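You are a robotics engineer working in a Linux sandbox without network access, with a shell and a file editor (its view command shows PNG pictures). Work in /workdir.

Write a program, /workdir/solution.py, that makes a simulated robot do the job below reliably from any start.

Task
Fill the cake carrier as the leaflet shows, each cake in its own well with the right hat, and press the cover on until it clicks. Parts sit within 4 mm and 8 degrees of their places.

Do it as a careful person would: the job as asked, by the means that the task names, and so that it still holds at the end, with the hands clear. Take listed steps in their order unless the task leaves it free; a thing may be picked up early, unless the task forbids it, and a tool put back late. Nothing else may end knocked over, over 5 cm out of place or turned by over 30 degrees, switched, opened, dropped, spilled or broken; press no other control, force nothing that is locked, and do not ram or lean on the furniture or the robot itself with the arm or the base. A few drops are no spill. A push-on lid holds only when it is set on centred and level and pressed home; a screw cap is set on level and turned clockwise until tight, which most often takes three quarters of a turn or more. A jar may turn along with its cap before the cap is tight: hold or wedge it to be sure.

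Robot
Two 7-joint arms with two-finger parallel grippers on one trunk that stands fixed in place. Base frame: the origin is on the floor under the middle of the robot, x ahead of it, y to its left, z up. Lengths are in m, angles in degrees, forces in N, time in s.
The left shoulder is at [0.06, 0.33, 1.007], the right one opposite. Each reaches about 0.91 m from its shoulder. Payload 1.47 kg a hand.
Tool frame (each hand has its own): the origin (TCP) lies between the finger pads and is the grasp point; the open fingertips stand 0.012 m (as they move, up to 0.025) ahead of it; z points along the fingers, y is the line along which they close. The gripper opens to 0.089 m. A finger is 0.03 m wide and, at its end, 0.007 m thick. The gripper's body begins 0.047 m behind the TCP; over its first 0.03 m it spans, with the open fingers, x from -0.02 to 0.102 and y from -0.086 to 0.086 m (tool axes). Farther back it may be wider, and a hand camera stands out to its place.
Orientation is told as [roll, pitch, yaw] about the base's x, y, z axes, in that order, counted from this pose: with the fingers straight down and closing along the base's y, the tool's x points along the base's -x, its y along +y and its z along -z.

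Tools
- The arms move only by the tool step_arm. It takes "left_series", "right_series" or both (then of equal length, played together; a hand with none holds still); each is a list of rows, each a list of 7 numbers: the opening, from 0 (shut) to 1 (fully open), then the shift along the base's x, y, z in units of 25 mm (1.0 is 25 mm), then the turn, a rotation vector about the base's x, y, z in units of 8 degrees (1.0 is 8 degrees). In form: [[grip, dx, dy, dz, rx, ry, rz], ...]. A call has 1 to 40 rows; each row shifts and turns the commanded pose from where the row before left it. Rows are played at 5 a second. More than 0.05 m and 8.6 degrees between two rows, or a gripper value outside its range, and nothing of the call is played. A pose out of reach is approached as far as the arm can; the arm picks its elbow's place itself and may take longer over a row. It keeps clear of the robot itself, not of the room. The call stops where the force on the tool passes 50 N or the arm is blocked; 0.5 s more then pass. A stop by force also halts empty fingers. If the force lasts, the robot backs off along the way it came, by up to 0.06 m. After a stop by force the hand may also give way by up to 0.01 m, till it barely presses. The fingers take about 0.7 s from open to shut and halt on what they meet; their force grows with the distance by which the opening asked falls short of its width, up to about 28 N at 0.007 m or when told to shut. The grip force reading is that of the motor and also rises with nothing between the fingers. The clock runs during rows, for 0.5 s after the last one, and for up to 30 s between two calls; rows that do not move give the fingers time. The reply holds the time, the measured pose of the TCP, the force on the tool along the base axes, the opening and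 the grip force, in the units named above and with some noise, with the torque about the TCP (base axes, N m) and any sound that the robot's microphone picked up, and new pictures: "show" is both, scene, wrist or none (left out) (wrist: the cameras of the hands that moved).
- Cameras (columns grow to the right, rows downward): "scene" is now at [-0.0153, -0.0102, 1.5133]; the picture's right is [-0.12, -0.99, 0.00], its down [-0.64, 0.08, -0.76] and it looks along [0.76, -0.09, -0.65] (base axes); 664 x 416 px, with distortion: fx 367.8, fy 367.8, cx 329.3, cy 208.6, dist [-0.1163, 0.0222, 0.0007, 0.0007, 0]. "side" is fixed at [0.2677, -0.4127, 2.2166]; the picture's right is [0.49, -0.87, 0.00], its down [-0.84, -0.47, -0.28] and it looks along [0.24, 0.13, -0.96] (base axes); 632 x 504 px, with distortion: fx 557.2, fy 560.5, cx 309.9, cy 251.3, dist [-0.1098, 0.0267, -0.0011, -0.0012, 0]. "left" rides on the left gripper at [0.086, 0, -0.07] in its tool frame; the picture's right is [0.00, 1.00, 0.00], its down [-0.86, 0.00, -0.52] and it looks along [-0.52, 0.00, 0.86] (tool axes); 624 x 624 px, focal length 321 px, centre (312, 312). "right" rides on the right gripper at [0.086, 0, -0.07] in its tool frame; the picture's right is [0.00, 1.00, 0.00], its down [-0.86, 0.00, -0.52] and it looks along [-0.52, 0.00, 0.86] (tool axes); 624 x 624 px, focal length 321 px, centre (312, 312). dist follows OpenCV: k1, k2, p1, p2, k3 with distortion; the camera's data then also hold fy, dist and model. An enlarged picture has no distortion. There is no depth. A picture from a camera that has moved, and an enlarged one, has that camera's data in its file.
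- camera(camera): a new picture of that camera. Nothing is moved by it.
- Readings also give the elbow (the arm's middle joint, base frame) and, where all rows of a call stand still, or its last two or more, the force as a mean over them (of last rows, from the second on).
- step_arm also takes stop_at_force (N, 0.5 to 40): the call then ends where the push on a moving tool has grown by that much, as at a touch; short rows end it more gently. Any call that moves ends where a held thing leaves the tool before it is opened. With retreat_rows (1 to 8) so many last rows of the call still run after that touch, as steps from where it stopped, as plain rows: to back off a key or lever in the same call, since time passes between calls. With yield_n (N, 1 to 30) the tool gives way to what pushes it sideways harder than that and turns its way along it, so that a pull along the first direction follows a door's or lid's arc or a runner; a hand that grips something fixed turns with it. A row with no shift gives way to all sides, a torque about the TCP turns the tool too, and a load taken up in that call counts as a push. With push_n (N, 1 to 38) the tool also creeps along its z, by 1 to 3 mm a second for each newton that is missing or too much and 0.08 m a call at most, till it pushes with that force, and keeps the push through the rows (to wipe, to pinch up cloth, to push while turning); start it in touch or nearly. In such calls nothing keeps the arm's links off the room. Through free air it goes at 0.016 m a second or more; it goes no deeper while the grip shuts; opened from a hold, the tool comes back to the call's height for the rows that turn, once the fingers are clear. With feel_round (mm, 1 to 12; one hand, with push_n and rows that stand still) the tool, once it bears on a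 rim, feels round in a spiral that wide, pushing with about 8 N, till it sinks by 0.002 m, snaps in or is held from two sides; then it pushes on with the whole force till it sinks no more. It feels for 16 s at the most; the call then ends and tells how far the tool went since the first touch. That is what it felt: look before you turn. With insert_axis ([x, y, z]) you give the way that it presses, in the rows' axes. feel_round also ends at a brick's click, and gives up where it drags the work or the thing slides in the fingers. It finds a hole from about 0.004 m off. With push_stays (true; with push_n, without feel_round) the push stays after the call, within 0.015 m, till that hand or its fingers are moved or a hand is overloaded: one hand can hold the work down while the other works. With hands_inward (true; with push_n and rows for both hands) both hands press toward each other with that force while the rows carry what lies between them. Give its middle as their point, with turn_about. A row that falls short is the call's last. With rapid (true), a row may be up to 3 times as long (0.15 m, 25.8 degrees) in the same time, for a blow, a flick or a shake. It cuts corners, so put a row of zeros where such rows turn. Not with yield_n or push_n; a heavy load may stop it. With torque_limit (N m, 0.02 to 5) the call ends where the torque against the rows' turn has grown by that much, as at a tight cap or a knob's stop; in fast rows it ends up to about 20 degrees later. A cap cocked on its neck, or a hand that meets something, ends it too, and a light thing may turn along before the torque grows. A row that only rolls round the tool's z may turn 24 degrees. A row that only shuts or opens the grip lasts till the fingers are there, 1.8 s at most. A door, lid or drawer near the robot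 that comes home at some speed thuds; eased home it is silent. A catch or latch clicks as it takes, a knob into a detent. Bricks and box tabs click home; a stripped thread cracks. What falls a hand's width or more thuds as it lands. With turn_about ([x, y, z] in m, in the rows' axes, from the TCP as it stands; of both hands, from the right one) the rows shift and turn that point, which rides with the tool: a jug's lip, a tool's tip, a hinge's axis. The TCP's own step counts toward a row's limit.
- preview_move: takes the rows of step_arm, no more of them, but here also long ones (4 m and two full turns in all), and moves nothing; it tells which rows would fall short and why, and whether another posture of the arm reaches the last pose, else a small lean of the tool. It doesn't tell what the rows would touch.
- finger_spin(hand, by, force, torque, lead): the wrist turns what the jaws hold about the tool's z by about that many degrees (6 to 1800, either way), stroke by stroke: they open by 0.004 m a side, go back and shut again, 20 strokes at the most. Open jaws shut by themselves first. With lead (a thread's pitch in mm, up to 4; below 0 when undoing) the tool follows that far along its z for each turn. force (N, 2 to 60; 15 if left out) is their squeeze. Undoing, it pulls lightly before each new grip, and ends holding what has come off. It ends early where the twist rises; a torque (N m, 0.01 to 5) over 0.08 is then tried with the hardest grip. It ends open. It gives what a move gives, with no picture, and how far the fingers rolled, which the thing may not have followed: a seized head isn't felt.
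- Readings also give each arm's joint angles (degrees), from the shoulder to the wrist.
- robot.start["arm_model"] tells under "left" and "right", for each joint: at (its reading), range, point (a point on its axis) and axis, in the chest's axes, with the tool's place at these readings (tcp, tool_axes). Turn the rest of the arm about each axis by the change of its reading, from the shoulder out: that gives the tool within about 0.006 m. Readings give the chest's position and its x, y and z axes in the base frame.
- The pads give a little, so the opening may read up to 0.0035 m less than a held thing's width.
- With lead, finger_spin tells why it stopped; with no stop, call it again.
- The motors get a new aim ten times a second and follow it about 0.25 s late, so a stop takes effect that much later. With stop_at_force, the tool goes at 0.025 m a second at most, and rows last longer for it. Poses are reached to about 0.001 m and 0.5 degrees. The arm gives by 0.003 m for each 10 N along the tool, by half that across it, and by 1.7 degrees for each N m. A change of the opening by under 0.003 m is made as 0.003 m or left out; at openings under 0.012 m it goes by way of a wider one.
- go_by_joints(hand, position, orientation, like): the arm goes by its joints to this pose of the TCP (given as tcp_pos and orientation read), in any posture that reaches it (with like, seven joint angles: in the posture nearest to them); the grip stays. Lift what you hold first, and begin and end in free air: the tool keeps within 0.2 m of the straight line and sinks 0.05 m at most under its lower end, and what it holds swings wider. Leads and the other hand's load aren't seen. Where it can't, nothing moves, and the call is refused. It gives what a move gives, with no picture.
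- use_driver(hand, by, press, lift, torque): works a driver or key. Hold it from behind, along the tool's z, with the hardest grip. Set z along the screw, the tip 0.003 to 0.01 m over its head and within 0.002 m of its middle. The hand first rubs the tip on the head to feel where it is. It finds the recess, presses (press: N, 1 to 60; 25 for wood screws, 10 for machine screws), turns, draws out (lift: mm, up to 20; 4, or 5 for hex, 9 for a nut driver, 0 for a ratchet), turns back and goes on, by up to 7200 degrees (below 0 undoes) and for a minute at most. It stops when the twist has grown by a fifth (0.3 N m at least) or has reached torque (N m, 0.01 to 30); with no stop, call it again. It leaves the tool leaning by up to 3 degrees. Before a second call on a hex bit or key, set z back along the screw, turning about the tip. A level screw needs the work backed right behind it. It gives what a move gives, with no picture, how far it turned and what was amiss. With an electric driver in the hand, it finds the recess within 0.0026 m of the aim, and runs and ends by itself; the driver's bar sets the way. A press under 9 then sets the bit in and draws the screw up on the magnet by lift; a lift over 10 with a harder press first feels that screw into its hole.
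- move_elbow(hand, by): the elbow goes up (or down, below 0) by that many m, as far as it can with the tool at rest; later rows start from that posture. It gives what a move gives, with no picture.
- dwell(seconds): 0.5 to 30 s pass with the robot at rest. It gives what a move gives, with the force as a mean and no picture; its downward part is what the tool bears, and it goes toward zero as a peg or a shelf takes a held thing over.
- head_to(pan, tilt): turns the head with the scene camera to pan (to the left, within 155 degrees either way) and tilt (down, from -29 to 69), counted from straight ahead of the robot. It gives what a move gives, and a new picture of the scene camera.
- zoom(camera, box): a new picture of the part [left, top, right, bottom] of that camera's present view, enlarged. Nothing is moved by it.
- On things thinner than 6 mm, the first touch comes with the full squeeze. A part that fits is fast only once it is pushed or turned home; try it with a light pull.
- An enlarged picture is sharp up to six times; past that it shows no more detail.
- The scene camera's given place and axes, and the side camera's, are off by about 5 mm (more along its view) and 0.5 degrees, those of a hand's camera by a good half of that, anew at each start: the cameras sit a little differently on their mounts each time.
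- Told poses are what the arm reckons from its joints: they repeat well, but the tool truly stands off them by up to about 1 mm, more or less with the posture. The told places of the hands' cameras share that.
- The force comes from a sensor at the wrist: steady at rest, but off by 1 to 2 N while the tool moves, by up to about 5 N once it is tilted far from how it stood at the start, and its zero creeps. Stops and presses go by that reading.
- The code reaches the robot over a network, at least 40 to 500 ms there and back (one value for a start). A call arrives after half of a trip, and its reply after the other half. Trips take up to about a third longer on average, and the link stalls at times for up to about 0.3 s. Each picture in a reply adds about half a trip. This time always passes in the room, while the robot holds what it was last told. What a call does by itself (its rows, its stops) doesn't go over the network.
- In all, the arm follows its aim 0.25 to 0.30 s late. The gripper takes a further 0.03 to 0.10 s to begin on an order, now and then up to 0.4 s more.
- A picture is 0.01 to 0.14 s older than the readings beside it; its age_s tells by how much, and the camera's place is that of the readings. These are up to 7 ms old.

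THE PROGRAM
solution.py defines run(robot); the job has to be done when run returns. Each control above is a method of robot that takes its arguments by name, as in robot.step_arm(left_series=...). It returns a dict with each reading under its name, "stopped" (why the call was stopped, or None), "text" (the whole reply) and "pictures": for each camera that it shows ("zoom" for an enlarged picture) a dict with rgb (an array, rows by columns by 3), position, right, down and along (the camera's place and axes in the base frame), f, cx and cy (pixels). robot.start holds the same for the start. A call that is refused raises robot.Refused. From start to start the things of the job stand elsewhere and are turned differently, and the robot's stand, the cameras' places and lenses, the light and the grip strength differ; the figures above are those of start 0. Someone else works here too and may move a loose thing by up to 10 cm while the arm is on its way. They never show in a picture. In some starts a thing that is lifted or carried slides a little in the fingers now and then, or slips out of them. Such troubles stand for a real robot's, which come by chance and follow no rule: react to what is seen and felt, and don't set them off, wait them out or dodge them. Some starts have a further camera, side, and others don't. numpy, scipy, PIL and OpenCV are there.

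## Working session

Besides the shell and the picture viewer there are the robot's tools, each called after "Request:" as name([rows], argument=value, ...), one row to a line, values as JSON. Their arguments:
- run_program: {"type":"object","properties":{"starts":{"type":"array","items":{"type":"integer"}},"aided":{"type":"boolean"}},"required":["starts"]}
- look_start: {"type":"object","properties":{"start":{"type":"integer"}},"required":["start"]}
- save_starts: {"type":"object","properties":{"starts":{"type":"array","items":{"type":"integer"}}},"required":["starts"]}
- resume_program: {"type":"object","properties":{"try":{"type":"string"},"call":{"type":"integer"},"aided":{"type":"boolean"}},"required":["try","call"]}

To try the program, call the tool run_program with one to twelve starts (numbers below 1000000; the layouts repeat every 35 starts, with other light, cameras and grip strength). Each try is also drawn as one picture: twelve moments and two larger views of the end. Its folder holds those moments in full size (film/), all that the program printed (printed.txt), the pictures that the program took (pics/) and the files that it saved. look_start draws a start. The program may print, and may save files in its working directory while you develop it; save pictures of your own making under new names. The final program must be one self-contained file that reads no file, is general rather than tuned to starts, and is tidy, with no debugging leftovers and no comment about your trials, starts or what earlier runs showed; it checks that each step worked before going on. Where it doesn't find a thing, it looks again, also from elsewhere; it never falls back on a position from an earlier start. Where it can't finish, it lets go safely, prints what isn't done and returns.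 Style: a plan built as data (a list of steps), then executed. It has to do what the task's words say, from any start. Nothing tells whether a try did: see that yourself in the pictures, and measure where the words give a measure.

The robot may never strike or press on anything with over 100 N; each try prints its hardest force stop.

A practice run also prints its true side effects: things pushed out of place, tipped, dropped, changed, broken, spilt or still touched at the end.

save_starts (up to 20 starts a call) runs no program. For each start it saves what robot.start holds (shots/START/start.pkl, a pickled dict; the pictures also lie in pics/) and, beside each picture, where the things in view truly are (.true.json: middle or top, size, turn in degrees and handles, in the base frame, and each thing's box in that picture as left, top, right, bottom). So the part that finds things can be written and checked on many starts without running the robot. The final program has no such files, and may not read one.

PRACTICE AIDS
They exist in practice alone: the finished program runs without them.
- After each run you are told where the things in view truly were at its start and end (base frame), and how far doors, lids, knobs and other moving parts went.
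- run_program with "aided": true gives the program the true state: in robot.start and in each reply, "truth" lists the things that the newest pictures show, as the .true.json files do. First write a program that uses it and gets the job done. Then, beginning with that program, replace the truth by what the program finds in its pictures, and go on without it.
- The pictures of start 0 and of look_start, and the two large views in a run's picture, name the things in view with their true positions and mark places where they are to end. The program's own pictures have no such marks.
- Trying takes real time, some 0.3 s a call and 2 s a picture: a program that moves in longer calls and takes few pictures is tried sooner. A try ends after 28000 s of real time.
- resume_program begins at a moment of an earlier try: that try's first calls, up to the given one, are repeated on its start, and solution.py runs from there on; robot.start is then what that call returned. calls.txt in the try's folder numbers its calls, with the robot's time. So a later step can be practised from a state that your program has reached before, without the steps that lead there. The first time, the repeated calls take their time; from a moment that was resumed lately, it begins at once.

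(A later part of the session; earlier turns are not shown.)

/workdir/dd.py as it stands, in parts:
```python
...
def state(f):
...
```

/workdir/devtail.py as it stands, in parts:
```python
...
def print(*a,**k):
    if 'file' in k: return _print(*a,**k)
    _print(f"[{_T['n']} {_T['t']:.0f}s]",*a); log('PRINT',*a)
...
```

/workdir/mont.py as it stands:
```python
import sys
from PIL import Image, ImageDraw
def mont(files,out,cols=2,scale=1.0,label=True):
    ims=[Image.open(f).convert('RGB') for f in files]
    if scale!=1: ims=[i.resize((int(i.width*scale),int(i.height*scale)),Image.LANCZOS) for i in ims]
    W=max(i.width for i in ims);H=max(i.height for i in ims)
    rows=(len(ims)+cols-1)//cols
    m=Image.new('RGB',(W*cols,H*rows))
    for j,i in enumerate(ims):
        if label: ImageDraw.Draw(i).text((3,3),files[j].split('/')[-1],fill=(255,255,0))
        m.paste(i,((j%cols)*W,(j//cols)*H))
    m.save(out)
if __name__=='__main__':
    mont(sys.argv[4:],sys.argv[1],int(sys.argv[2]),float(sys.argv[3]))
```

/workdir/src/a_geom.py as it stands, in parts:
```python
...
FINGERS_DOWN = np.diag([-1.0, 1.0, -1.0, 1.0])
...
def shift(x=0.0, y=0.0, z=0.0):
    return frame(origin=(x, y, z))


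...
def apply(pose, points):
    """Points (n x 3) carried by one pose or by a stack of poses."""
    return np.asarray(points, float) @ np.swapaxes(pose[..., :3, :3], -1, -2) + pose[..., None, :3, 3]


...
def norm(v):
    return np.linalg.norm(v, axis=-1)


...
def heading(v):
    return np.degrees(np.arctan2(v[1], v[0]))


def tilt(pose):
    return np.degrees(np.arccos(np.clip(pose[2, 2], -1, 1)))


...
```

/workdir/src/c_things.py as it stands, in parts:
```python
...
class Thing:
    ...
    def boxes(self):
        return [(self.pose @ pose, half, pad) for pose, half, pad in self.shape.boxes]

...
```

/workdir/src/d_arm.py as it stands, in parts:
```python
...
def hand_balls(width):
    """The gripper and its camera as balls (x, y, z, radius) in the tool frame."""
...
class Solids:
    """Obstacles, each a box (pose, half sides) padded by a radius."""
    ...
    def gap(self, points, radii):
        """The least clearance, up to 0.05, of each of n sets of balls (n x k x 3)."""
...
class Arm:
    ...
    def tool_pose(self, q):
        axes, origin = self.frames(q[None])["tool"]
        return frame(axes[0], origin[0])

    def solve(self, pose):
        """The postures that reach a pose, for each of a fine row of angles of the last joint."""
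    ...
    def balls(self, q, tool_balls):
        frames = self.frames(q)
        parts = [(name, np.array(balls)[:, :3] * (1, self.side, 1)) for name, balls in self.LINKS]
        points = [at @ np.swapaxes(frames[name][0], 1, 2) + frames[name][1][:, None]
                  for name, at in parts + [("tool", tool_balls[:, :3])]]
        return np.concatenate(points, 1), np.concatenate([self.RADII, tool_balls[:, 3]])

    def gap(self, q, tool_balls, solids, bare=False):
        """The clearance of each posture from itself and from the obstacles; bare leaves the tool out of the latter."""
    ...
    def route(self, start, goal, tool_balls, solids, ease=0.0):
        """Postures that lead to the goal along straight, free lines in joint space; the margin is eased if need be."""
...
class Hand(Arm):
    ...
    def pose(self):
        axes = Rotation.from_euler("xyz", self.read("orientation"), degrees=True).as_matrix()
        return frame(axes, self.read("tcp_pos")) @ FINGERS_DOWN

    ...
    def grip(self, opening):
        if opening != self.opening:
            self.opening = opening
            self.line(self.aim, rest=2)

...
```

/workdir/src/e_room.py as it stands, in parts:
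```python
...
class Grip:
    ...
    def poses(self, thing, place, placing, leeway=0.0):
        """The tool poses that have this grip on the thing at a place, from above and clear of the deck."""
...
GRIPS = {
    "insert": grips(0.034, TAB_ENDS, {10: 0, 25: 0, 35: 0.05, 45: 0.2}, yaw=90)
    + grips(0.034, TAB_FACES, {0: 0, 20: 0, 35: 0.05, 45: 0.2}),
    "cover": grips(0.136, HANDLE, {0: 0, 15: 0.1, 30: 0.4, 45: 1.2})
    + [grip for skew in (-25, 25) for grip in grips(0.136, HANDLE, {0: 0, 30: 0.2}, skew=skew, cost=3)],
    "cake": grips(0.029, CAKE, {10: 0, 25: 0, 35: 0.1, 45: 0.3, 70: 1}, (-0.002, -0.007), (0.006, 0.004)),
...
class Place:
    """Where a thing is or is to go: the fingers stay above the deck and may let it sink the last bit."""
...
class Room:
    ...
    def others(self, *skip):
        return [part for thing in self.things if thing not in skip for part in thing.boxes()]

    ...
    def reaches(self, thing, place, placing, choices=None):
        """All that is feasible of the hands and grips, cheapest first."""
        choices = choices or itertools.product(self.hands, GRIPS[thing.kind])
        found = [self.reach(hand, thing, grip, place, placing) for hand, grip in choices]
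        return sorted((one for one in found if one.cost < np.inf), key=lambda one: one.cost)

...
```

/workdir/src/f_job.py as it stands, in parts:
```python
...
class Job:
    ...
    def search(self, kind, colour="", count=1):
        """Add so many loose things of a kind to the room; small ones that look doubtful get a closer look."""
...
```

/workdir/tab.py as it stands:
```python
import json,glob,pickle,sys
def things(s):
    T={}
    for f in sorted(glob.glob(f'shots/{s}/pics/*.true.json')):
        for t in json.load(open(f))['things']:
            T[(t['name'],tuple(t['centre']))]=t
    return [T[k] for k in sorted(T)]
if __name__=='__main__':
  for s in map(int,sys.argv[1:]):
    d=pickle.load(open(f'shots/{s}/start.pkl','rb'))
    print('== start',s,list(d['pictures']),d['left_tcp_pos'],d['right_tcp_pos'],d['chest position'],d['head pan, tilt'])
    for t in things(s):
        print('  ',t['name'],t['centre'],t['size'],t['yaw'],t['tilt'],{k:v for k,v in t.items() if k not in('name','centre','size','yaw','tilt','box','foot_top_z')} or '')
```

```bash
cd /workdir && awk -F'[][ ]' '$2>=426 && $2<=480' runs/021_start5/log.txt | grep -v "guesses\|found\|sees True.*\(cake\|hat\)" | cut -c1-220 | head -40; for s in $(seq 0 19); do python tab.py $s | grep -i "cover\|base" | cut -c1-90 | tr '\n' ' '; echo; done; grep -h "transfer cover" runs/02[01]*/log.txt | cut -c1-150;  sed -n '/^\[4[5-9] /p;/^\[5[0-9] /p;/^\[6[0-9] /p' runs/021_start11/log.txt | grep -i insert | cut -c1-200; grep -i "insert" runs/021_start10/log.txt | head -8| cut -c1-200
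```

```text
[426 886s]   sees True base q0.99 at [ 0.725 -0.09   0.751] tilt 0 err [-0.2  0.   0.1] ttilt 0 dyaw 0.3
[426 886s]   sees True insert q1.00 at [ 0.724 -0.09   0.765] tilt 0 err [-0.5 -0.2  0. ] ttilt 0 dyaw -0.6
[426 886s] DO cover
[426 886s]   transfer cover [ 0.836 -0.447  0.796] 7.2 right lean 25 w0.016 cost 3.9 tool-tilt 25 via [ 0.802 -0.386  0.74 ]
[430 897s]   sees True cover q0.90 at [ 0.839 -0.446  0.811] tilt 0 err [0.6 1.5 0. ] ttilt 0 dyaw 0.0
[433 908s]   lower short 0.2 xy [-0.6 -0.2] ang 0.1 F [-1.5 -0.1 -0.3] w 0.0456
[438 915s]   hold False cover q0.90 at [ 0.801 -0.386  0.891] tilt 0 err [-3.8  9.1  2.3] ttilt 8 dyaw 0.1 shift [0. 0. 0.] [0. 0. 0.] w 0.018 28.3
[441 924s]   ! step_arm stopped in row 18 (right hand): the force on the tool changed by as much as was asked; the commanded pose now  [] [[0.6, -0.9, -1.0], [-1.5, 0.0, 0.5]]
[441 924s]   lower short 12.6 xy [ 0.2 -0.5] ang 0.3 F [-1.5  0.   0.5] w 0.018
[444 927s]   hold False cover q0.90 at [ 0.801 -0.386  0.89 ] tilt 0 err [-3.8  9.2  2.3] ttilt 8 dyaw -0.4 shift [0. 0. 0.] [0. 0. 0.] w 0.018 27.6
[447 936s]   ! step_arm stopped in row 16 (right hand): the force on the tool changed by as much as was asked; the commanded pose now  [] [[0.6, -0.8, -0.9], [-1.0, 0.1, -0.2]]
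[447 936s]   lower short 12.2 xy [0.2 0.8] ang 0.6 F [-1.   0.1 -0.2] w 0.018
[450 940s]   hold False cover q0.90 at [ 0.802 -0.386  0.892] tilt 0 err [-3.8  9.5  1.6] ttilt 8 dyaw 0.1 shift [0. 0. 0.] [0. 0. 0.] w 0.018 27.9
[453 949s]   ! step_arm stopped in row 17 (right hand): the force on the tool changed by as much as was asked; the commanded pose now  [] [[0.6, -1.0, -1.0], [-1.8, 0.8, 1.7]]
[453 949s]   lower short 13.1 xy [-0.  -0.1] ang 0.4 F [-1.8  0.8  1.7] w 0.018
[456 952s]   hold False cover q0.90 at [ 0.801 -0.386  0.891] tilt 0 err [-2.8  9.2  2.5] ttilt 7 dyaw 0.1 shift [0. 0. 0.] [0. 0. 0.] w 0.018 27.5
[459 962s]   ! step_arm stopped in row 17 (right hand): the force on the tool changed by as much as was asked; the commanded pose now  [] [[0.6, -1.0, -1.0], [-1.3, 0.0, 0.5]]
[459 962s]   lower short 12.5 xy [-0.  -0.3] ang 0.3 F [-1.3  0.   0.5] w 0.018
[462 965s]   hold False cover q0.90 at [ 0.801 -0.386  0.89 ] tilt 0 err [-3.8  9.3  2.3] ttilt 8 dyaw -0.0 shift [0. 0. 0.] [0. 0. 0.] w 0.018 27.5
[465 974s]   ! step_arm stopped in row 16 (right hand): the force on the tool changed by as much as was asked; the commanded pose now  [] [[0.7, -0.9, -0.9], [-1.9, 0.5, 0.2]]
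[465 974s]   lower short 12.7 xy [ 0.4 -0. ] ang 0.2 F [-1.9  0.5  0.2] w 0.018
[466 976s] PRINT the cover does not go into its place
[466 976s] LET GO
[469 981s]   hold False cover q0.90 at [ 0.838 -0.446  0.891] tilt 0 err [-6.8  6.8  1.9] ttilt 7 dyaw -0.2 shift [0. 0. 0.] [0. 0. 0.] w 0.018 28.4
[472 990s]   ! step_arm stopped in row 16 (right hand): the force on the tool changed by as much as was asked; the commanded pose now  [] [[0.6, -0.9, -0.9], [-1.2, 0.3, 0.4]]
[472 990s]   lower short 12.6 xy [-0.4 -0.1] ang 0.4 F [-1.2  0.3  0.4] w 0.018
[475 994s]   hold False cover q0.90 at [ 0.839 -0.447  0.89 ] tilt 0 err [-6.9  5.8  2.4] ttilt 8 dyaw 0.2 shift [0. 0. 0.] [0. 0. 0.] w 0.018 27.8
[478 1002s]   ! step_arm stopped in row 15 (right hand): the force on the tool changed by as much as was asked; the commanded pose now  [] [[0.7, -1.0, -1.0], [-1.5, 0.1, 0.6]]
[478 1002s]   lower short 12.9 xy [ 0.9 -0.7] ang 0.3 F [-1.5  0.1  0.6] w 0.018
   clear carrier cover [0.86, -0.425, 0.811] [0.246, 0.174, 0.142] -162.0 0     teal carrier base [0.674, -0.088, 0.751] [0.252, 0.18, 0.022] 93.0 0  
   clear carrier cover [0.723, -0.457, 0.811] [0.246, 0.174, 0.142] -172.0 0     teal carrier base [0.615, -0.089, 0.751] [0.252, 0.18, 0.022] -88.0 0  
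   clear carrier cover [0.675, -0.528, 0.811] [0.246, 0.174, 0.142] -42.0 0     teal carrier base [0.582, -0.187, 0.751] [0.252, 0.18, 0.022] -9.0 0  
   clear carrier cover [0.732, -0.384, 0.811] [0.246, 0.174, 0.142] -178.0 0     teal carrier base [0.698, -0.08, 0.751] [0.252, 0.18, 0.022] 71.0 0  
   clear carrier cover [0.784, -0.353, 0.811] [0.246, 0.174, 0.142] 160.0 0     teal carrier base [0.659, -0.071, 0.751] [0.252, 0.18, 0.022] 177.0 0  
   clear carrier cover [0.838, -0.448, 0.811] [0.246, 0.174, 0.142] 57.0 0     teal carrier base [0.726, -0.09, 0.751] [0.252, 0.18, 0.022] -91.0 0  
   clear carrier cover [0.647, -0.471, 0.811] [0.246, 0.174, 0.142] -97.0 0     teal carrier base [0.625, -0.177, 0.751] [0.252, 0.18, 0.022] -95.0 0  
   clear carrier cover [0.854, -0.273, 0.811] [0.246, 0.174, 0.142] -8.0 0     teal carrier base [0.673, 0.038, 0.751] [0.252, 0.18, 0.022] 25.0 0  
   clear carrier cover [0.852, -0.465, 0.811] [0.246, 0.174, 0.142] 7.0 0     teal carrier base [0.599, -0.162, 0.751] [0.252, 0.18, 0.022] 157.0 0  
   clear carrier cover [0.791, -0.335, 0.811] [0.246, 0.174, 0.142] -176.0 0     teal carrier base [0.703, -0.053, 0.751] [0.252, 0.18, 0.022] 168.0 0  
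   clear carrier cover [0.743, -0.351, 0.811] [0.246, 0.174, 0.142] -174.0 0     teal carrier base [0.609, -0.043, 0.751] [0.252, 0.18, 0.022] -93.0 0  
   clear carrier cover [0.769, -0.419, 0.811] [0.246, 0.174, 0.142] -102.0 0     teal carrier base [0.715, -0.021, 0.751] [0.252, 0.18, 0.022] -15.0 0  
   clear carrier cover [0.822, -0.358, 0.811] [0.246, 0.174, 0.142] 116.0 0     teal carrier base [0.689, 0.001, 0.751] [0.252, 0.18, 0.022] -83.0 0  
   clear carrier cover [0.612, -0.477, 0.811] [0.246, 0.174, 0.142] -96.0 0     teal carrier base [0.61, -0.169, 0.751] [0.252, 0.18, 0.022] -99.0 0  
   clear carrier cover [0.89, -0.378, 0.811] [0.246, 0.174, 0.142] -37.0 0     teal carrier base [0.7, -0.044, 0.751] [0.252, 0.18, 0.022] -86.0 0  
   clear carrier cover [0.774, -0.529, 0.811] [0.246, 0.174, 0.142] -37.0 0     teal carrier base [0.652, -0.135, 0.751] [0.252, 0.18, 0.022] -91.0 0  
   clear carrier cover [0.735, -0.456, 0.811] [0.246, 0.174, 0.142] 98.0 0     teal carrier base [0.629, -0.12, 0.751] [0.252, 0.18, 0.022] 2.0 0  
   clear carrier cover [0.843, -0.502, 0.811] [0.246, 0.174, 0.142] 161.0 0     teal carrier base [0.717, -0.179, 0.751] [0.252, 0.18, 0.022] 92.0 0  
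   clear carrier cover [0.649, -0.239, 0.811] [0.246, 0.174, 0.142] -9.0 0     teal carrier base [0.529, 0.039, 0.751] [0.252, 0.18, 0.022] -84.0 0  
   clear carrier cover [0.712, -0.423, 0.811] [0.246, 0.174, 0.142] -81.0 0     teal carrier base [0.688, -0.081, 0.751] [0.252, 0.18, 0.022] -87.0 0  
[393 796s]   transfer cover [ 0.86  -0.425  0.796] 1.2 right lean 30 w0.016 cost 0.6 tool-tilt 30 
[450 770s]   transfer cover [ 0.725 -0.458  0.796] 0.4 right lean 0 w0.016 cost 0.2 tool-tilt 0 
[498 920s]   transfer cover [ 0.804 -0.423  0.796] 0.6 right lean 15 w0.016 cost 0.3 tool-tilt 15 
[413 755s]   transfer cover [ 0.786 -0.352  0.796] 0.5 right lean 15 w0.016 cost 0.2 tool-tilt 15 
[439 802s]   transfer cover [ 0.747 -0.35   0.796] 0.4 right lean 15 w0.016 cost 0.2 tool-tilt 15 
[476 892s]   transfer cover [ 0.77  -0.418  0.796] 6.6 right lean 25 w0.016 cost 3.7 tool-tilt 25 via [ 0.74  -0.304  0.74 ]
[503 941s]   transfer cover [ 0.769 -0.418  0.796] 6.6 right lean 25 w0.016 cost 3.7 tool-tilt 25 via [ 0.74  -0.304  0.74 ]
[530 992s]   transfer cover [ 0.769 -0.418  0.796] 6.7 right lean 38 w0.016 cost 4.0 tool-tilt 38 via [ 0.781 -0.343  0.74 ]
[557 1046s]   transfer cover [ 0.769 -0.418  0.796] 6.7 right lean 38 w0.016 cost 4.0 tool-tilt 38 via [ 0.781 -0.343  0.74 ]
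[687 1361s]   transfer cover [ 0.675 -0.525  0.796] 0.2 right lean 0 w0.016 cost 0.1 tool-tilt 0 
[371 774s]   transfer cover [ 0.837 -0.446  0.796] 7.0 right lean 25 w0.016 cost 3.8 tool-tilt 25 via [ 0.802 -0.386  0.74 ]
[399 829s]   transfer cover [ 0.837 -0.446  0.796] 7.1 right lean 38 w0.016 cost 4.0 tool-tilt 38 via [ 0.802 -0.386  0.74 ]
[426 886s]   transfer cover [ 0.836 -0.447  0.796] 7.2 right lean 25 w0.016 cost 3.9 tool-tilt 25 via [ 0.802 -0.386  0.74 ]
[579 1205s]   transfer cover [ 0.836 -0.428  0.796] 7.1 right lean 38 w0.016 cost 4.0 tool-tilt 38 via [ 0.802 -0.386  0.74 ]
[606 1262s]   transfer cover [ 0.837 -0.428  0.796] 7.1 right lean 25 w0.016 cost 3.7 tool-tilt 25 via [ 0.802 -0.386  0.74 ]
[463 1042s]   transfer cover [ 0.853 -0.272  0.796] 1.1 right lean 30 w0.016 cost 0.5 tool-tilt 30 
[404 858s]   transfer cover [ 0.792 -0.334  0.796] 0.5 right lean 15 w0.016 cost 0.2 tool-tilt 15 
[45 81s]   sees True insert q0.99 at [0.83  0.293 0.761] tilt 0 err [ 0.4 -0.   0.1] ttilt 0 dyaw 0.3
[52 98s] PRINT the grip on the insert missed
[66 120s]   guesses  insert [([0.805, 0.242, 0.749], 0.77)]
[66 120s]   found insert q0.77 at [0.805 0.242 0.761] tilt 0 err [-0.8  0.4  0.1] ttilt 0 dyaw 0.5
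[15 26s]   guesses  insert [([0.709, 0.312, 0.748], 0.88)]
[15 26s]   found insert q0.88 at [0.709 0.312 0.761] tilt 0 err [-0.  -0.7 -0. ] ttilt 0 dyaw -0.1
[32 57s] DO insert
[32 57s]   transfer insert [0.709 0.312 0.748] 0.2 left lean 10 w0.06 cost 0.1 tool-tilt 10 
[37 66s]   sees True insert q0.92 at [0.709 0.313 0.761] tilt 0 err [ 0.5  0.1 -0.3] ttilt 0 dyaw -0.1
[44 82s] PRINT the grip on the insert missed
[58 104s]   guesses  insert [([0.702, 0.225, 0.749], 0.76)]
[58 104s]   found insert q0.76 at [0.702 0.225 0.761] tilt 0 err [ 0.9 -0.6  0. ] ttilt 0 dyaw -0.0
```

View /workdir/runs/021_start5/film.png

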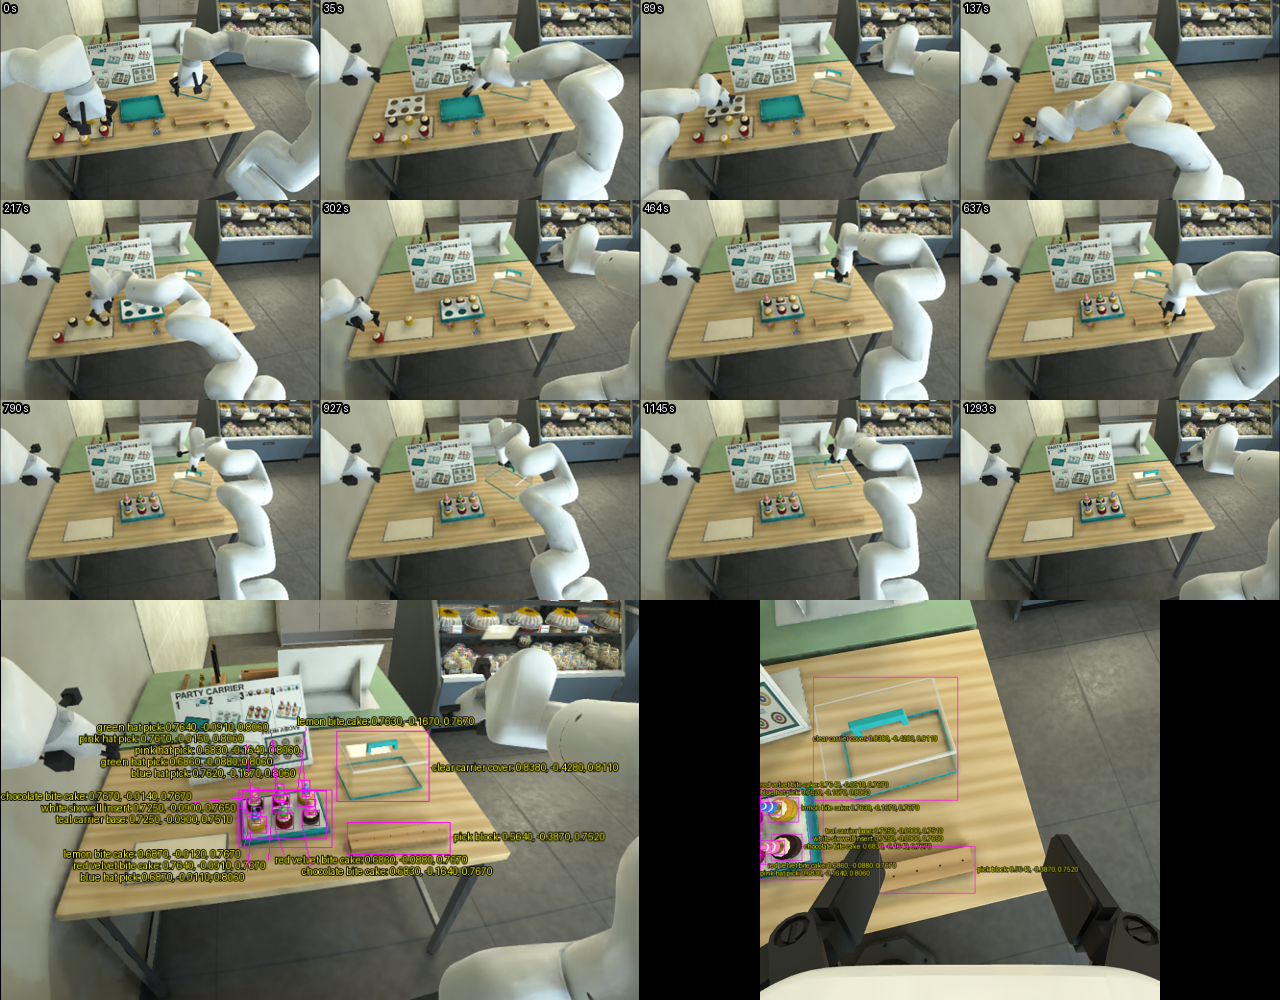

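```bash
cd /workdir && cat > a.py <<'E'
from dd import *
job=state('runs/021_start8/st/0133_cake.pkl'); h=job.hands['right']; L=job.hands['left']; room=job.room
q=np.radians([47,59,14,64,-39,18,30]); balls=hand_balls(.066)
B=room.boxes(h,.055); S=Solids(B+room.others())
groups={'table':Solids(B[:1]),'wall':Solids(B[1:2]),'trunk':Solids(B[2:4]),'partner':Solids(B[4:]),'things':Solids(room.others())}
def show(a,b):
    for x in np.linspace(a,b,6): print(np.degrees(x).round(),h.tool_pose(x)[:3,3].round(2),{k:round(float(h.gap(x[None],balls,s)[0]),3) for k,s in groups.items()})
    print()
r=[h.q]+h.route(h.q,q,balls,S)
for a,b in zip(r,r[1:]): show(a,b)
show(q,h.home)
E
python a.py; grep -h "transfer.*cake" runs/02[01]*/log.txt | awk '{print}' | sed 's/.*cake \[//' | awk '{gsub(/\]/,"");print $2,$5}' | sort -n | awk '{k=sprintf("%.1f",$1); c[k" "$2]++} END{for(x in c)print x,c[x]}' | sort -n
```

```text
[  3.  16.   9. 115.   7.  44. -60.] [ 0.58 -0.2   0.87] {'table': 0.041, 'wall': 0.05, 'trunk': 0.05, 'partner': 0.05, 'things': 0.049}
[  6.  20.  13. 114.   1.  32. -57.] [ 0.61 -0.14  0.86] {'table': 0.03, 'wall': 0.05, 'trunk': 0.05, 'partner': 0.05, 'things': 0.041}
[  8.  24.  18. 113.  -6.  20. -54.] [ 0.62 -0.05  0.87] {'table': 0.029, 'wall': 0.05, 'trunk': 0.05, 'partner': 0.05, 'things': 0.05}
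[ 11.  28.  23. 112. -12.   8. -51.] [0.61 0.04 0.88] {'table': 0.039, 'wall': 0.05, 'trunk': 0.05, 'partner': 0.05, 'things': 0.05}
[ 14.  33.  27. 110. -19.  -4. -48.] [0.58 0.13 0.91] {'table': 0.05, 'wall': 0.05, 'trunk': 0.05, 'partner': 0.044, 'things': 0.05}
[ 16.  37.  32. 109. -26. -16. -45.] [0.52 0.21 0.94] {'table': 0.05, 'wall': 0.05, 'trunk': 0.05, 'partner': 0.014, 'things': 0.05}

[ 16.  37.  32. 109. -26. -16. -45.] [0.52 0.21 0.94] {'table': 0.05, 'wall': 0.05, 'trunk': 0.05, 'partner': 0.014, 'things': 0.05}
[ 22.  41.  28. 100. -28.  -9. -30.] [0.53 0.25 0.93] {'table': 0.05, 'wall': 0.05, 'trunk': 0.05, 'partner': 0.026, 'things': 0.05}
[ 29.  46.  25.  91. -31.  -3. -15.] [0.53 0.28 0.91] {'table': 0.05, 'wall': 0.05, 'trunk': 0.05, 'partner': 0.018, 'things': 0.05}
[ 35.  50.  21.  82. -34.   4.   0.] [0.53 0.31 0.89] {'table': 0.05, 'wall': 0.05, 'trunk': 0.05, 'partner': 0.007, 'things': 0.05}
[ 41.  55.  18.  73. -36.  11.  15.] [0.53 0.33 0.87] {'table': 0.04, 'wall': 0.05, 'trunk': 0.05, 'partner': 0.008, 'things': 0.046}
[ 47.  59.  14.  64. -39.  18.  30.] [0.52 0.36 0.86] {'table': 0.03, 'wall': 0.05, 'trunk': 0.05, 'partner': 0.011, 'things': 0.039}

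[ 47.  59.  14.  64. -39.  18.  30.] [0.52 0.36 0.86] {'table': 0.03, 'wall': 0.05, 'trunk': 0.05, 'partner': 0.011, 'things': 0.039}
[ 35.  43.   8.  78. -28.  19.  19.] [0.66 0.19 0.94] {'table': 0.05, 'wall': 0.05, 'trunk': 0.05, 'partner': 0.007, 'things': 0.05}
[ 22.  27.   3.  92. -18.  21.   8.] [ 0.73 -0.02  1.01] {'table': 0.05, 'wall': 0.05, 'trunk': 0.05, 'partner': 0.05, 'things': 0.05}
[ 10.  11.  -3. 106.  -7.  22.  -4.] [ 0.72 -0.25  1.06] {'table': 0.05, 'wall': 0.05, 'trunk': 0.05, 'partner': 0.05, 'things': 0.05}
[ -2.  -5.  -8. 120.   3.  24. -15.] [ 0.64 -0.44  1.09] {'table': 0.05, 'wall': 0.05, 'trunk': 0.05, 'partner': 0.05, 'things': 0.05}
[-14. -21. -14. 134.  14.  25. -26.] [ 0.52 -0.57  1.1 ] {'table': 0.05, 'wall': 0.05, 'trunk': 0.05, 'partner': 0.05, 'things': 0.05}

-0.0 right 4
0.0 right 8
0.1 left 1
0.1 right 32
0.2 left 9
0.2 right 39
0.3 left 31
0.3 right 10
0.4 left 34
0.4 right 6
0.5 left 2
```

```bash
cd /workdir && ls runs/021_start6/v | grep pink.*jpg | head -4; ls runs/021_start6/st; grep "found\|transfer" runs/021_start6/log.txt | head -22 | cut -c1-150; python mont.py /tmp/m.png 2 0.9 $(ls runs/021_start6/v/*pink*jpg | head -2)
```

```text
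0019_closer_pink_hat.jpg
0023_closer_pink_hat.jpg
0055_closer_pink_hat.jpg
0059_closer_pink_hat.jpg
0039_insert.pkl
0075_insert.pkl
0111_insert.pkl
0147_insert.pkl
0183_insert.pkl
[10 20s]   found base q0.95 at [ 0.624 -0.177  0.751] tilt 0 err [-0.9 -0.1 -0. ] ttilt 0 dyaw 0.5
[10 20s]   found leaflet q0.92 at [ 0.848 -0.119  0.739] tilt 1
[10 20s]   found cover q0.83 at [ 0.648 -0.471  0.811] tilt 0 err [ 0.6 -0.4  0. ] ttilt 0 dyaw 0.2
[10 20s]   found block q0.80 at [ 0.491 -0.451  0.752] tilt 0 err [0.1 0.1 0. ] ttilt 0 dyaw 0.4
[10 20s]   found sheet q0.53 at [0.563 0.133 0.742] tilt 0
[16 30s]   found insert q0.96 at [0.736 0.141 0.761] tilt 0 err [-1.1 -0.1 -0.1] ttilt 0 dyaw 0.3
[16 30s]   found lemon cake q1.00 at [0.521 0.135 0.767] tilt 1 err [-0.6  0.3 -0.3] ttilt 0
[16 30s]   found lemon cake q1.00 at [0.603 0.128 0.768] tilt 1 err [-0.7  0.3  1. ] ttilt 0
[16 30s]   found red velvet cake q1.00 at [0.503 0.212 0.767] tilt 1 err [-1.   0.3 -0.5] ttilt 0
[16 30s]   found red velvet cake q0.85 at [ 0.487 -0.035  0.764] tilt 3 err [-0.4  0.4  1.2] ttilt 0
[16 30s]   found chocolate cake q0.97 at [0.611 0.216 0.768] tilt 3 err [-0.2  1.1  0.9] ttilt 0
[16 30s]   found chocolate cake q0.96 at [0.596 0.04  0.767] tilt 0 err [-0.5  0.4  0.4] ttilt 0
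[23 47s]   found pink hat q0.89 at [ 0.639 -0.702  0.751] tilt 102 err [ 0.3 -0.9  0.7] ttilt 103
[23 47s]   found pink hat q0.96 at [ 0.718 -0.278  0.758] tilt 63 err [ 0.8 -1.   0.4] ttilt 64
[31 61s]   found green hat q0.95 at [ 0.445 -0.616  0.757] tilt 72 err [ 0.4 -0.9 -0.2] ttilt 71
[31 61s]   found green hat q0.91 at [ 0.418 -0.421  0.751] tilt 102 err [ 0.2 -0.2 -0.3] ttilt 104
[39 75s]   found blue hat q0.90 at [ 0.787 -0.381  0.751] tilt 103 err [ 0.7 -0.5 -0.4] ttilt 104
[39 75s]   found blue hat q0.95 at [ 0.509 -0.379  0.781] tilt 0 err [ 0.2 -0.3  0.5] ttilt 0
[39 75s]   transfer pink hat [ 0.727 -0.274  0.753] inf NONE 
[49 93s]   found base q0.93 at [ 0.624 -0.177  0.751] tilt 0 err [-0.7 -0.1 -0. ] ttilt 0 dyaw 0.4
[49 93s]   found leaflet q0.89 at [ 0.848 -0.118  0.74 ] tilt 0
[49 93s]   found cover q0.77 at [ 0.647 -0.471  0.811] tilt 0 err [ 0.4 -0.1  0. ] ttilt 0 dyaw 0.2
```

View /tmp/m.png

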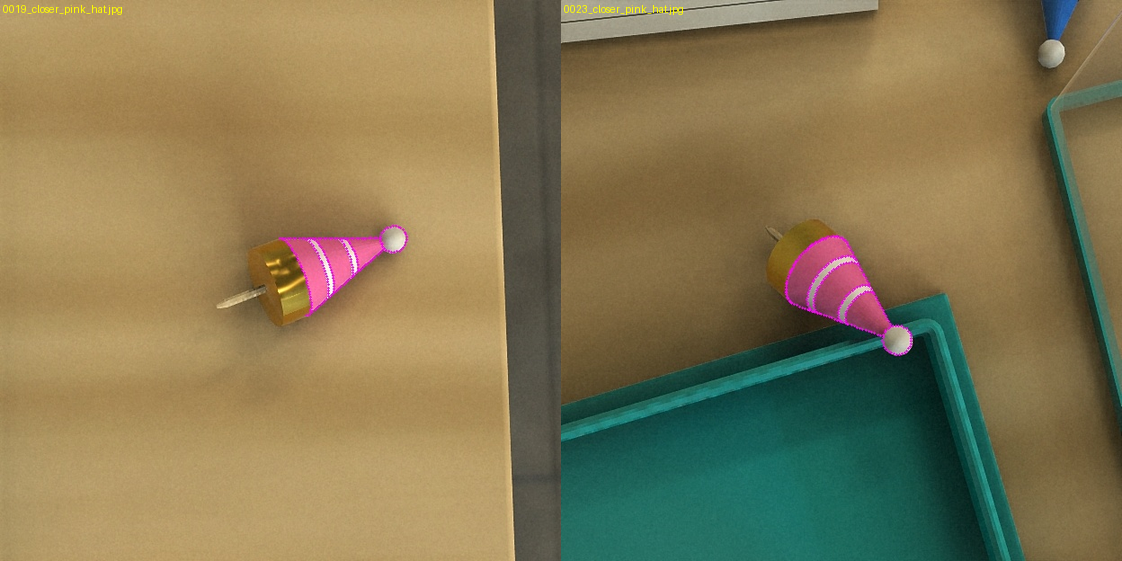

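```bash
cd /workdir && cat > a.py <<'E'
from dd import *
job=state('runs/021_start6/st/0039_insert.pkl'); room=job.room
th=min(room.things,key=lambda t:norm(t.middle-(.727,-.274,.753)))
print(th,heading(th.pose[:,2]),th.pose[:3,3])
for r in room.reaches(th,Place(th.pose),False): print(r.hand.name,r.cost,tilt(r.grip.pose@FINGERS_DOWN))
h=job.hands['right']
for g in GRIPS['hat']:
    P=g.poses(th,Place(th.pose),False)
    if len(P):
        b=g.balls(False); pts=apply(P,b[:,:3])
        gaps={str(t):np.min([Solids(t.boxes()).gap(pts+Z*l,b[:,3]) for l in (0,.012,.03,.055)],0) for t in room.things if t is not th}
        print(round(tilt(g.pose@FINGERS_DOWN)),g.width,len(P),[round(tilt(p@FINGERS_DOWN)) for p in P],{k:(v*1000).round(1) for k,v in gaps.items() if v.min()<.002},[len(h.solve(shift(z=.08)@p)) for p in P])
E
python a.py
```

```text
pink hat -154.62123564422683 [ 0.7306 -0.2719  0.7511]
66 0.024 5 [3, 10, 18, 18, 10] {'base': array([-4.4, -4.9, -6. , -1.9, -3.5]), 'cover': array([  4.6,  12.4,  19.6, -11.5,  -3.5])} [38, 35, 36, 18, 28]
66 0.024 5 [3, 10, 18, 18, 10] {'base': array([-4.5, -4.7, -6.3, -1.1, -3.3]), 'cover': array([  4.9,  12.9,  20.3, -12. ,  -3.5])} [38, 35, 36, 18, 28]
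66 0.024 5 [3, 10, 18, 18, 10] {'base': array([-6.4, -5.9, -5.7, -3.7, -5.3]), 'cover': array([  3. ,  10.6,  17.7, -12.7,  -4.9])} [36, 36, 39, 21, 29]
66 0.024 5 [3, 10, 18, 18, 10] {'base': array([-6.3, -5.8, -5.4, -2.1, -5.1]), 'cover': array([  3.4,  11.2,  18.4, -13.2,  -4.9])} [36, 36, 39, 21, 29]
66 0.024 5 [3, 10, 18, 18, 10] {'base': array([-5.6, -5.6, -6.4, -4.4, -5.1]), 'cover': array([  1.5,   8.9,  15.8, -13.9,  -6.3])} [34, 36, 38, 25, 32]
66 0.024 5 [3, 10, 18, 18, 10] {'base': array([-5.5, -5.7, -5.8, -4. , -5.2]), 'cover': array([  1.8,   9.5,  16.5, -14.4,  -6.2])} [34, 36, 38, 23, 32]
72 0.024 5 [9, 13, 21, 21, 13] {'base': array([-4.4, -4.6, -5.5, -1.2, -3.3]), 'cover': array([12.1, 21.4, 29.8, -8.4,  2.1])} [25, 33, 37, 0, 0]
72 0.024 5 [9, 13, 21, 21, 13] {'base': array([-4.3, -4.5, -5.6,  0.5, -2.9]), 'cover': array([12.9, 22.3, 30.9, -8.1,  2.7])} [25, 33, 37, 0, 0]
72 0.024 5 [9, 13, 21, 21, 13] {'base': array([-6.2, -6. , -5.5, -2.2, -4.9]), 'cover': array([10.7, 19.8, 28.1, -9.4,  0.9])} [28, 34, 36, 0, 0]
72 0.024 5 [9, 13, 21, 21, 13] {'base': array([-5.9, -6.1, -5.5, -1.7, -3.4]), 'cover': array([11.5, 20.8, 29.2, -9. ,  1.6])} [26, 34, 36, 0, 0]
72 0.024 5 [9, 13, 21, 21, 13] {'base': array([-5.4, -5.6, -5.6, -3.9, -4.8]), 'cover': array([  9.4,  18.3,  26.4, -10.4,  -0.2])} [29, 35, 36, 0, 0]
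72 0.024 5 [9, 13, 21, 21, 13] {'base': array([-5.1, -5.5, -5.7, -2.4, -4.4]), 'cover': array([10.3, 19.3, 27.5, -9.9,  0.5])} [29, 35, 38, 0, 0]
78 0.024 5 [15, 18, 24, 24, 18] {'base': array([-4.4, -4.4, -5. ,  0.5, -3. ]), 'cover': array([20.5, 31.1, 40.6, -3.1,  9.1])} [0, 0, 31, 0, 0]
78 0.024 5 [15, 18, 24, 24, 18] {'base': array([-3.9, -4.1, -5. ,  1.8, -1.3]), 'cover': array([21.5, 32.2, 41.9, -2.4, 10. ])} [0, 0, 31, 0, 0]
78 0.024 5 [15, 18, 24, 24, 18] {'base': array([-5.8, -6.2, -5.8, -1.4, -3.4]), 'cover': array([19.4, 29.8, 39.1, -3.8,  8.2])} [0, 13, 30, 0, 0]
78 0.024 5 [15, 18, 24, 24, 18] {'base': array([-5. , -6.5, -5.6,  0.5, -2.2]), 'cover': array([20.5, 31. , 40.4, -3. ,  9.1])} [0, 5, 31, 0, 0]
78 0.024 5 [15, 18, 24, 24, 18] {'base': array([-5. , -5.5, -5.6, -1.9, -4.2]), 'cover': array([18.4, 28.5, 37.7, -4.4,  7.3])} [0, 22, 33, 0, 0]
78 0.024 5 [15, 18, 24, 24, 18] {'base': array([-4.5, -5.2, -5.5,  0. , -2.5]), 'cover': array([19.5, 29.8, 39. , -3.5,  8.4])} [0, 20, 33, 0, 0]
84 0.024 3 [21, 23, 23] {'base': array([-4. , -4. , -1.4])} [0, 0, 0]
84 0.024 5 [21, 23, 29, 29, 23] {'base': array([-3.3, -4.3, -4.6,  3.3,  0.5])} [0, 0, 0, 0, 0]
84 0.024 5 [21, 23, 29, 29, 23] {'base': array([-5. , -6.4, -5.8,  0.6, -2.1])} [0, 0, 0, 0, 0]
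84 0.024 5 [21, 23, 29, 29, 23] {'base': array([-3.1, -6. , -6. ,  2.4, -0.3])} [0, 0, 0, 0, 0]
84 0.024 5 [21, 23, 29, 29, 23] {'base': array([-4.4, -5.1, -5.5,  0.4, -2.2]), 'cover': array([27.4, 38.8, 49. ,  1.9, 15. ])} [0, 0, 0, 0, 0]
84 0.024 5 [21, 23, 29, 29, 23] {'base': array([-2.8, -4.6, -5.2,  2.4, -0.3])} [0, 0, 0, 0, 0]
60 0.024 5 [3, 9, 18, 18, 9] {'base': array([-5.1, -5.3, -5.8, -5.9, -5.3]), 'cover': array([ -5.6,  -0.3,   4.9, -16.5, -11.1])} [38, 39, 42, 38, 38]
72 0.024 5 [9, 13, 21, 21, 13] {'base': array([-5.2, -5. , -5.1, -3. , -5.6]), 'cover': array([  8.4,  17.2,  25.2, -11.1,  -1.1])} [32, 37, 37, 0, 14]
92 0.024 1 [29] {'base': array([0.1])} [0]
92 0.024 1 [29] {'base': array([0.1]), 'leaflet': array([-22.4])} [0]
92 0.024 3 [29, 31, 31] {'base': array([ 1.2, -0.4,  3.3])} [0, 0, 0]
92 0.024 3 [29, 31, 31] {'base': array([ 1.2, -0.4,  3.3]), 'leaflet': array([-22.2, -12.8, -31.8])} [0, 0, 0]
92 0.024 1 [29] {} [0]
92 0.024 1 [29] {'leaflet': array([-28.6])} [0]
105 0.024 1 [42] {'leaflet': array([-5.2])} [0]
105 0.024 1 [42] {'leaflet': array([-32.8])} [0]
92 0.024 5 [29, 31, 35, 35, 31] {'base': array([-1. , -4.2, -5. ,  4.4,  1.7]), 'leaflet': array([26. , 36.9, 43.5,  1.4, 14.9])} [0, 0, 0, 0, 0]
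92 0.024 5 [29, 31, 35, 35, 31] {'base': array([-1. , -4.2, -5. ,  4.4,  1.7]), 'leaflet': array([-14.1,  -4.7,   1.3, -32.7, -23.7])} [0, 0, 0, 0, 0]
105 0.024 5 [42, 43, 46, 46, 43] {'base': array([ 3.2, -0.5, -4.1,  9.2,  6.5]), 'leaflet': array([  3. ,  14.7,  19.9, -21.5,  -9.2])} [0, 0, 0, 0, 0]
105 0.024 5 [42, 43, 46, 46, 43] {'base': array([ 3.2, -0.5, -4.1,  9.2,  6.5]), 'leaflet': array([-32.5, -25.1, -25.2, -33. , -32. ])} [0, 0, 0, 0, 0]
60 0.015 9 [3, 9, 18, 26, 35, 35, 26, 18, 9] {'base': array([-5.5, -3.7, -4.3, -4.6, -5.1, -4.5, -6.4, -4. , -5.1]), 'cover': array([-13.9,  -8.5,  -3.5,   1.1,   5.3, -40.4, -29.8, -24.7, -19.4])} [42, 41, 45, 53, 77, 35, 39, 43, 40]
60 0.015 9 [3, 9, 18, 26, 35, 35, 26, 18, 9] {'base': array([-5.5, -3.7, -4.3, -4.6, -5.1, -4.5, -6.4, -4. , -5.1]), 'cover': array([ 12.8,  21.4,  30.5,  39.7,  41.5, -40.4, -28.9, -12.9,   1.5])} [65, 66, 69, 76, 99, 50, 55, 61, 61]
90 0.015 9 [27, 29, 33, 40, 47, 47, 40, 33, 29] {'base': array([-2.6, -3.6, -4.4, -4.8, -5. , -2.7, -0.3,  1.2,  0. ]), 'leaflet': array([46.8, 50. , 50. , 50. , 50. , -2.9,  9.4, 22.7, 35.6]), 'cover': array([ 29.5,  40.2,  44.9,  46.6,  48.7, -11.3,  -1.6,   9.8,  19.4])} [0, 0, 0, 24, 28, 0, 0, 0, 0]
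90 0.015 9 [27, 29, 33, 40, 47, 47, 40, 33, 29] {'base': array([-2.6, -3.6, -4.4, -4.8, -5. , -2.7, -0.3,  1.2,  0. ]), 'leaflet': array([  6.4,  16. ,  19.5,  21.6,  25.9, -31.5, -22.6, -13.2,  -3.4]), 'cover': array([ 29.5,  40.2,  44.9,  46.6,  48.7, -11.3,  -1.6,   9.8,  19.4])} [0, 0, 0, 28, 41, 0, 0, 0, 0]
110 0.015 9 [47, 48, 51, 55, 61, 61, 55, 51, 48] {'base': array([-2.3, -3.5, -4.3, -4.8, -5.9,  2.1,  3.7,  3.3,  0. ]), 'leaflet': array([ 11.4,  22.6,  24.8,  27.8,  32.7, -44.7, -29.9, -15.1,  -0.2]), 'cover': array([39.9, 47.6, 50. , 50. , 50. , -8.9,  5.9, 20.9, 30. ])} [0, 0, 0, 0, 0, 0, 0, 0, 0]
110 0.015 5 [47, 48, 51, 51, 48] {'base': array([-2.3, -3.5, -4.3,  3.3,  0. ]), 'leaflet': array([-22.4, -22.1, -22.5, -31.6, -27.8])} [0, 0, 0, 0, 0]
```

```bash
cd /workdir && cat > a.py <<'E'
import glob,re,numpy as np
for f in sorted(glob.glob('runs/02[01]*/log.txt')):
    for l in open(f):
        m=re.search(r'hold (True|False).*shift \[(.*?)\] \[(.*?)\]',l)
        if m and m[1]=='True':
            a,b=np.array(m[2].split(),float),np.array(m[3].split(),float)
            if np.abs(a).max()>3.2 or np.abs(b).max()>5: print(f[5:-8],l.strip()[:170])
        if 'NOT HOLD' in l: print(f[5:-8],l.strip())
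E
python a.py; cat runs/020_start[0134]/printed.txt; grep -n "cover" runs/020_start3/log.txt | cut -c1-140 | head; ls runs/01[678]*/shots.pkl | wc -l; cat t_plan.py | head -60
```

```text
020_start1 [393 676s]   hold True green hat q0.74 at [ 0.574 -0.09   0.888] tilt 2 err [-0.6  0.2 -0.3] ttilt 1 shift [-3.6 -0.   3.4] [-0.1 -1.9 -0.2] w 0.0235 13.7
020_start2 [205 405s]   NOT HOLDING 0.0446 0.6
020_start3 [93 176s]   NOT HOLDING 0.0444 0.0
020_start3 [93 176s]   NOT HOLDING 0.0444 0.0
020_start3 [93 176s]   NOT HOLDING 0.0444 0.0
020_start3 [414 762s]   hold True blue hat q0.83 at [ 0.717 -0.166  0.889] tilt 1 err [ 1.6 -0.2 -1.3] ttilt 1 shift [-1.7 -0.   3.4] [-0.  -1.3 -0.1] w 0.0237 16.0
020_start3 [436 803s]   hold True green hat q0.95 at [ 0.559 -0.011  0.831] tilt 110 err [ 1.2 -0.   0.1] ttilt 110 shift [ 0.5  0.1 -1. ] [-0.5 -6.3  0.1] w 0.0024 24.1
020_start8 [95 201s]   NOT HOLDING 0.0444 0.2
021_start10 [42 78s]   NOT HOLDING 0.0 22.7
021_start11 [50 94s]   NOT HOLDING 0.0 21.3
021_start2 [46 90s]   NOT HOLDING 0.0 20.8
021_start7 [46 98s]   hold True insert q0.94 at [0.673 0.038 0.838] tilt 0 err [ 0.5  0.  -2.4] ttilt 0 dyaw -0.5 shift [-1.8  0.   7. ] [ 0.  -0.5 -0. ] w 0.0601 28.0
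021_start7 [67 145s]   hold True chocolate cake q0.42 at [0.76  0.033 0.841] tilt 7 err [ 0.2  0.5 -4.7] ttilt 2 shift [-1.8  0.   5.3] [-0.2  6.6 -0.1] w 0.0444 4.0
021_start7 [106 232s]   NOT HOLDING 0.0431 0.0
021_start7 [333 742s]   hold True green hat q0.86 at [0.66  0.072 0.888] tilt 2 err [ 0.6  0.2 -1. ] ttilt 1 shift [-3.8  0.   2.6] [-0.4 -2.4  0.1] w 0.0235 16.8
[418 852s] The carrier is filled and its cover has clicked home.
calls 418 sim 852s real 812s cpu 47s
[53 94s] the insert is not where it was
[476 817s] The carrier is filled and its cover has clicked home.
calls 476 sim 817s real 803s cpu 71s
[93 176s] the red velvet cake slipped out of the fingers
[151 275s] no blue hat is to be seen
[523 971s] The carrier is filled and its cover has clicked home.
calls 523 sim 971s real 928s cpu 83s
[74 140s] the chocolate cake is not where it was
[438 801s] The carrier is filled and its cover has clicked home.
calls 438 sim 801s real 785s cpu 66s
9:[9 18s]   guesses  cover [([0.733, -0.386, 0.796], 0.79)]
10:[9 18s]   found cover q0.79 at [ 0.733 -0.386  0.811] tilt 0 err [ 1.4 -1.7 -0. ] ttilt 0 dyaw -0.5
80:[107 195s]   guesses  cover [([0.804, -0.423, 0.796], 0.81)]
81:[107 195s]   found cover q0.81 at [ 0.804 -0.423  0.811] tilt 0 err [ 1.3 -0.7 -0.1] ttilt 0 dyaw -0.2
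127:[162 292s]   guesses  cover [([0.804, -0.423, 0.796], 0.79)]
128:[162 292s]   found cover q0.79 at [ 0.804 -0.423  0.811] tilt 0 err [ 1.2 -1.  -0.1] ttilt 0 dyaw -0.3
297:[498 920s] DO cover
298:[498 920s]   transfer cover [ 0.804 -0.423  0.796] 0.6 right lean 15 w0.016 cost 0.3 tool-tilt 15 
299:[502 926s]   sees True cover q0.91 at [ 0.803 -0.423  0.811] tilt 0 err [ 0.5 -0.8 -0.1] ttilt 0 dyaw -0.3
302:[511 945s]   hold True cover q0.93 at [ 0.699 -0.082  0.929] tilt 0 err [ 0.9 -0.8 -0.6] ttilt 0 dyaw 0.2 shift [-0.4  0.1  0.5] [-0. -0
14
from dd import *
import json
TB=pickle.load(open('tables.pkl','rb'))
F={**pickle.load(open('/tmp/F0.pkl','rb')),**pickle.load(open('/tmp/F1.pkl','rb'))}
class R: pass
def build(s):
    r=R(); r.start=pickle.load(open(f'shots/{s}/start.pkl','rb')); H=[Hand(r,n) for n in('left','right')]; room=Room(TB[s],H); yaw=heading(TB[s][:,0])
    for h,y,lean in zip(H,(.38,-.42),(0,12)):
        S=Solids(room.boxes(h)); h.home=min((h.posture(camera_pose(np.maximum(apply(TB[s],[[.15,y,.47]])[0],(.42,-9,0)),yaw+d,lean),hand_balls(FULL_WIDTH),S) for d in(0,12,-12)),key=lambda x:x[1])[0]
    room.things=[Thing(*x) for x in F[s]]
    for t in room.things:
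        if t.kind=='hat':
            t.pose=squared(t.pose)
            a=apply(t.pose,HAT_BAND)[:,2].min()-TABLE_Z
            if abs(a)<.008: t.pose=shift(z=-a)@t.pose
    return room
def desc(p): return f"{p.hand.name[0]}{tilt(p.grip.pose@FINGERS_DOWN):.0f}"+{.015:'C',.003:'P'}.get(p.grip.width,'')
if __name__=='__main__':
  for s in SURVEYS[int(sys.argv[1])::2]:
    room=build(s); one=lambda k:[t for t in room.things if t.kind==k]
    if not one('cover'): continue
    base=one('base')[0]; B=base.pose; out=[]; t0=time.time()
    def do(cands,goal):
        for _ in range(3):
            if not cands: out.append('none'); return
            (c,pick,place),th=min(((room.transfer(t,goal),t) for t in cands),key=lambda x:x[0][0])
            if pick is None: out.append(f'FAIL {th} {th.pose[:3,3].round(3)} picks={len(room.reaches(th,Place(th.pose),False))} finals={len(room.reaches(th,goal,True))}'); th.pose=goal.pose; break
            out.append(f"{desc(pick)}:{c:.1f}"+('' if place is goal else '>')); th.pose=place.pose
            if place is goal: break
        done.append(th); return th
    done=[]
    ins=do(one('insert'),Place(B@shift(z=FLOOR),TABLE_Z+.022,host=base)); out.append('|')
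    rec=[('lemon','blue'),('chocolate','pink'),('red velvet','green'),('red velvet','green'),('chocolate','pink'),('lemon','blue')]
    W=apply(B,WELLS); C={}
    for i in np.argsort(-norm(W-room.hands[0].shoulder)):
        C[i]=do([t for t in one('cake') if t.colour==rec[i][0] and t not in done],Place(shift(*W[i])@shift(z=FLOOR),TABLE_Z+.0225,.0,ins))
    out.append('|')
    for i in np.argsort(-norm(W-room.hands[1].shoulder)):
        do([t for t in one('hat') if t.colour==rec[i][1] and t not in done],Place(shift(*W[i])@shift(z=FLOOR+CAKE_TOP),TABLE_Z+.0505,.008,C[i]))
    out.append('|')
    do(one('cover'),Place(B@shift(z=FLOOR),host=base,rise=.115))
    print(s,' '.join(out).split('|',2)[2] if 'FAIL' not in ' '.join(out).rsplit('|',2)[0] else out,f'{time.time()-t0:.0f}s',flush=True)
```

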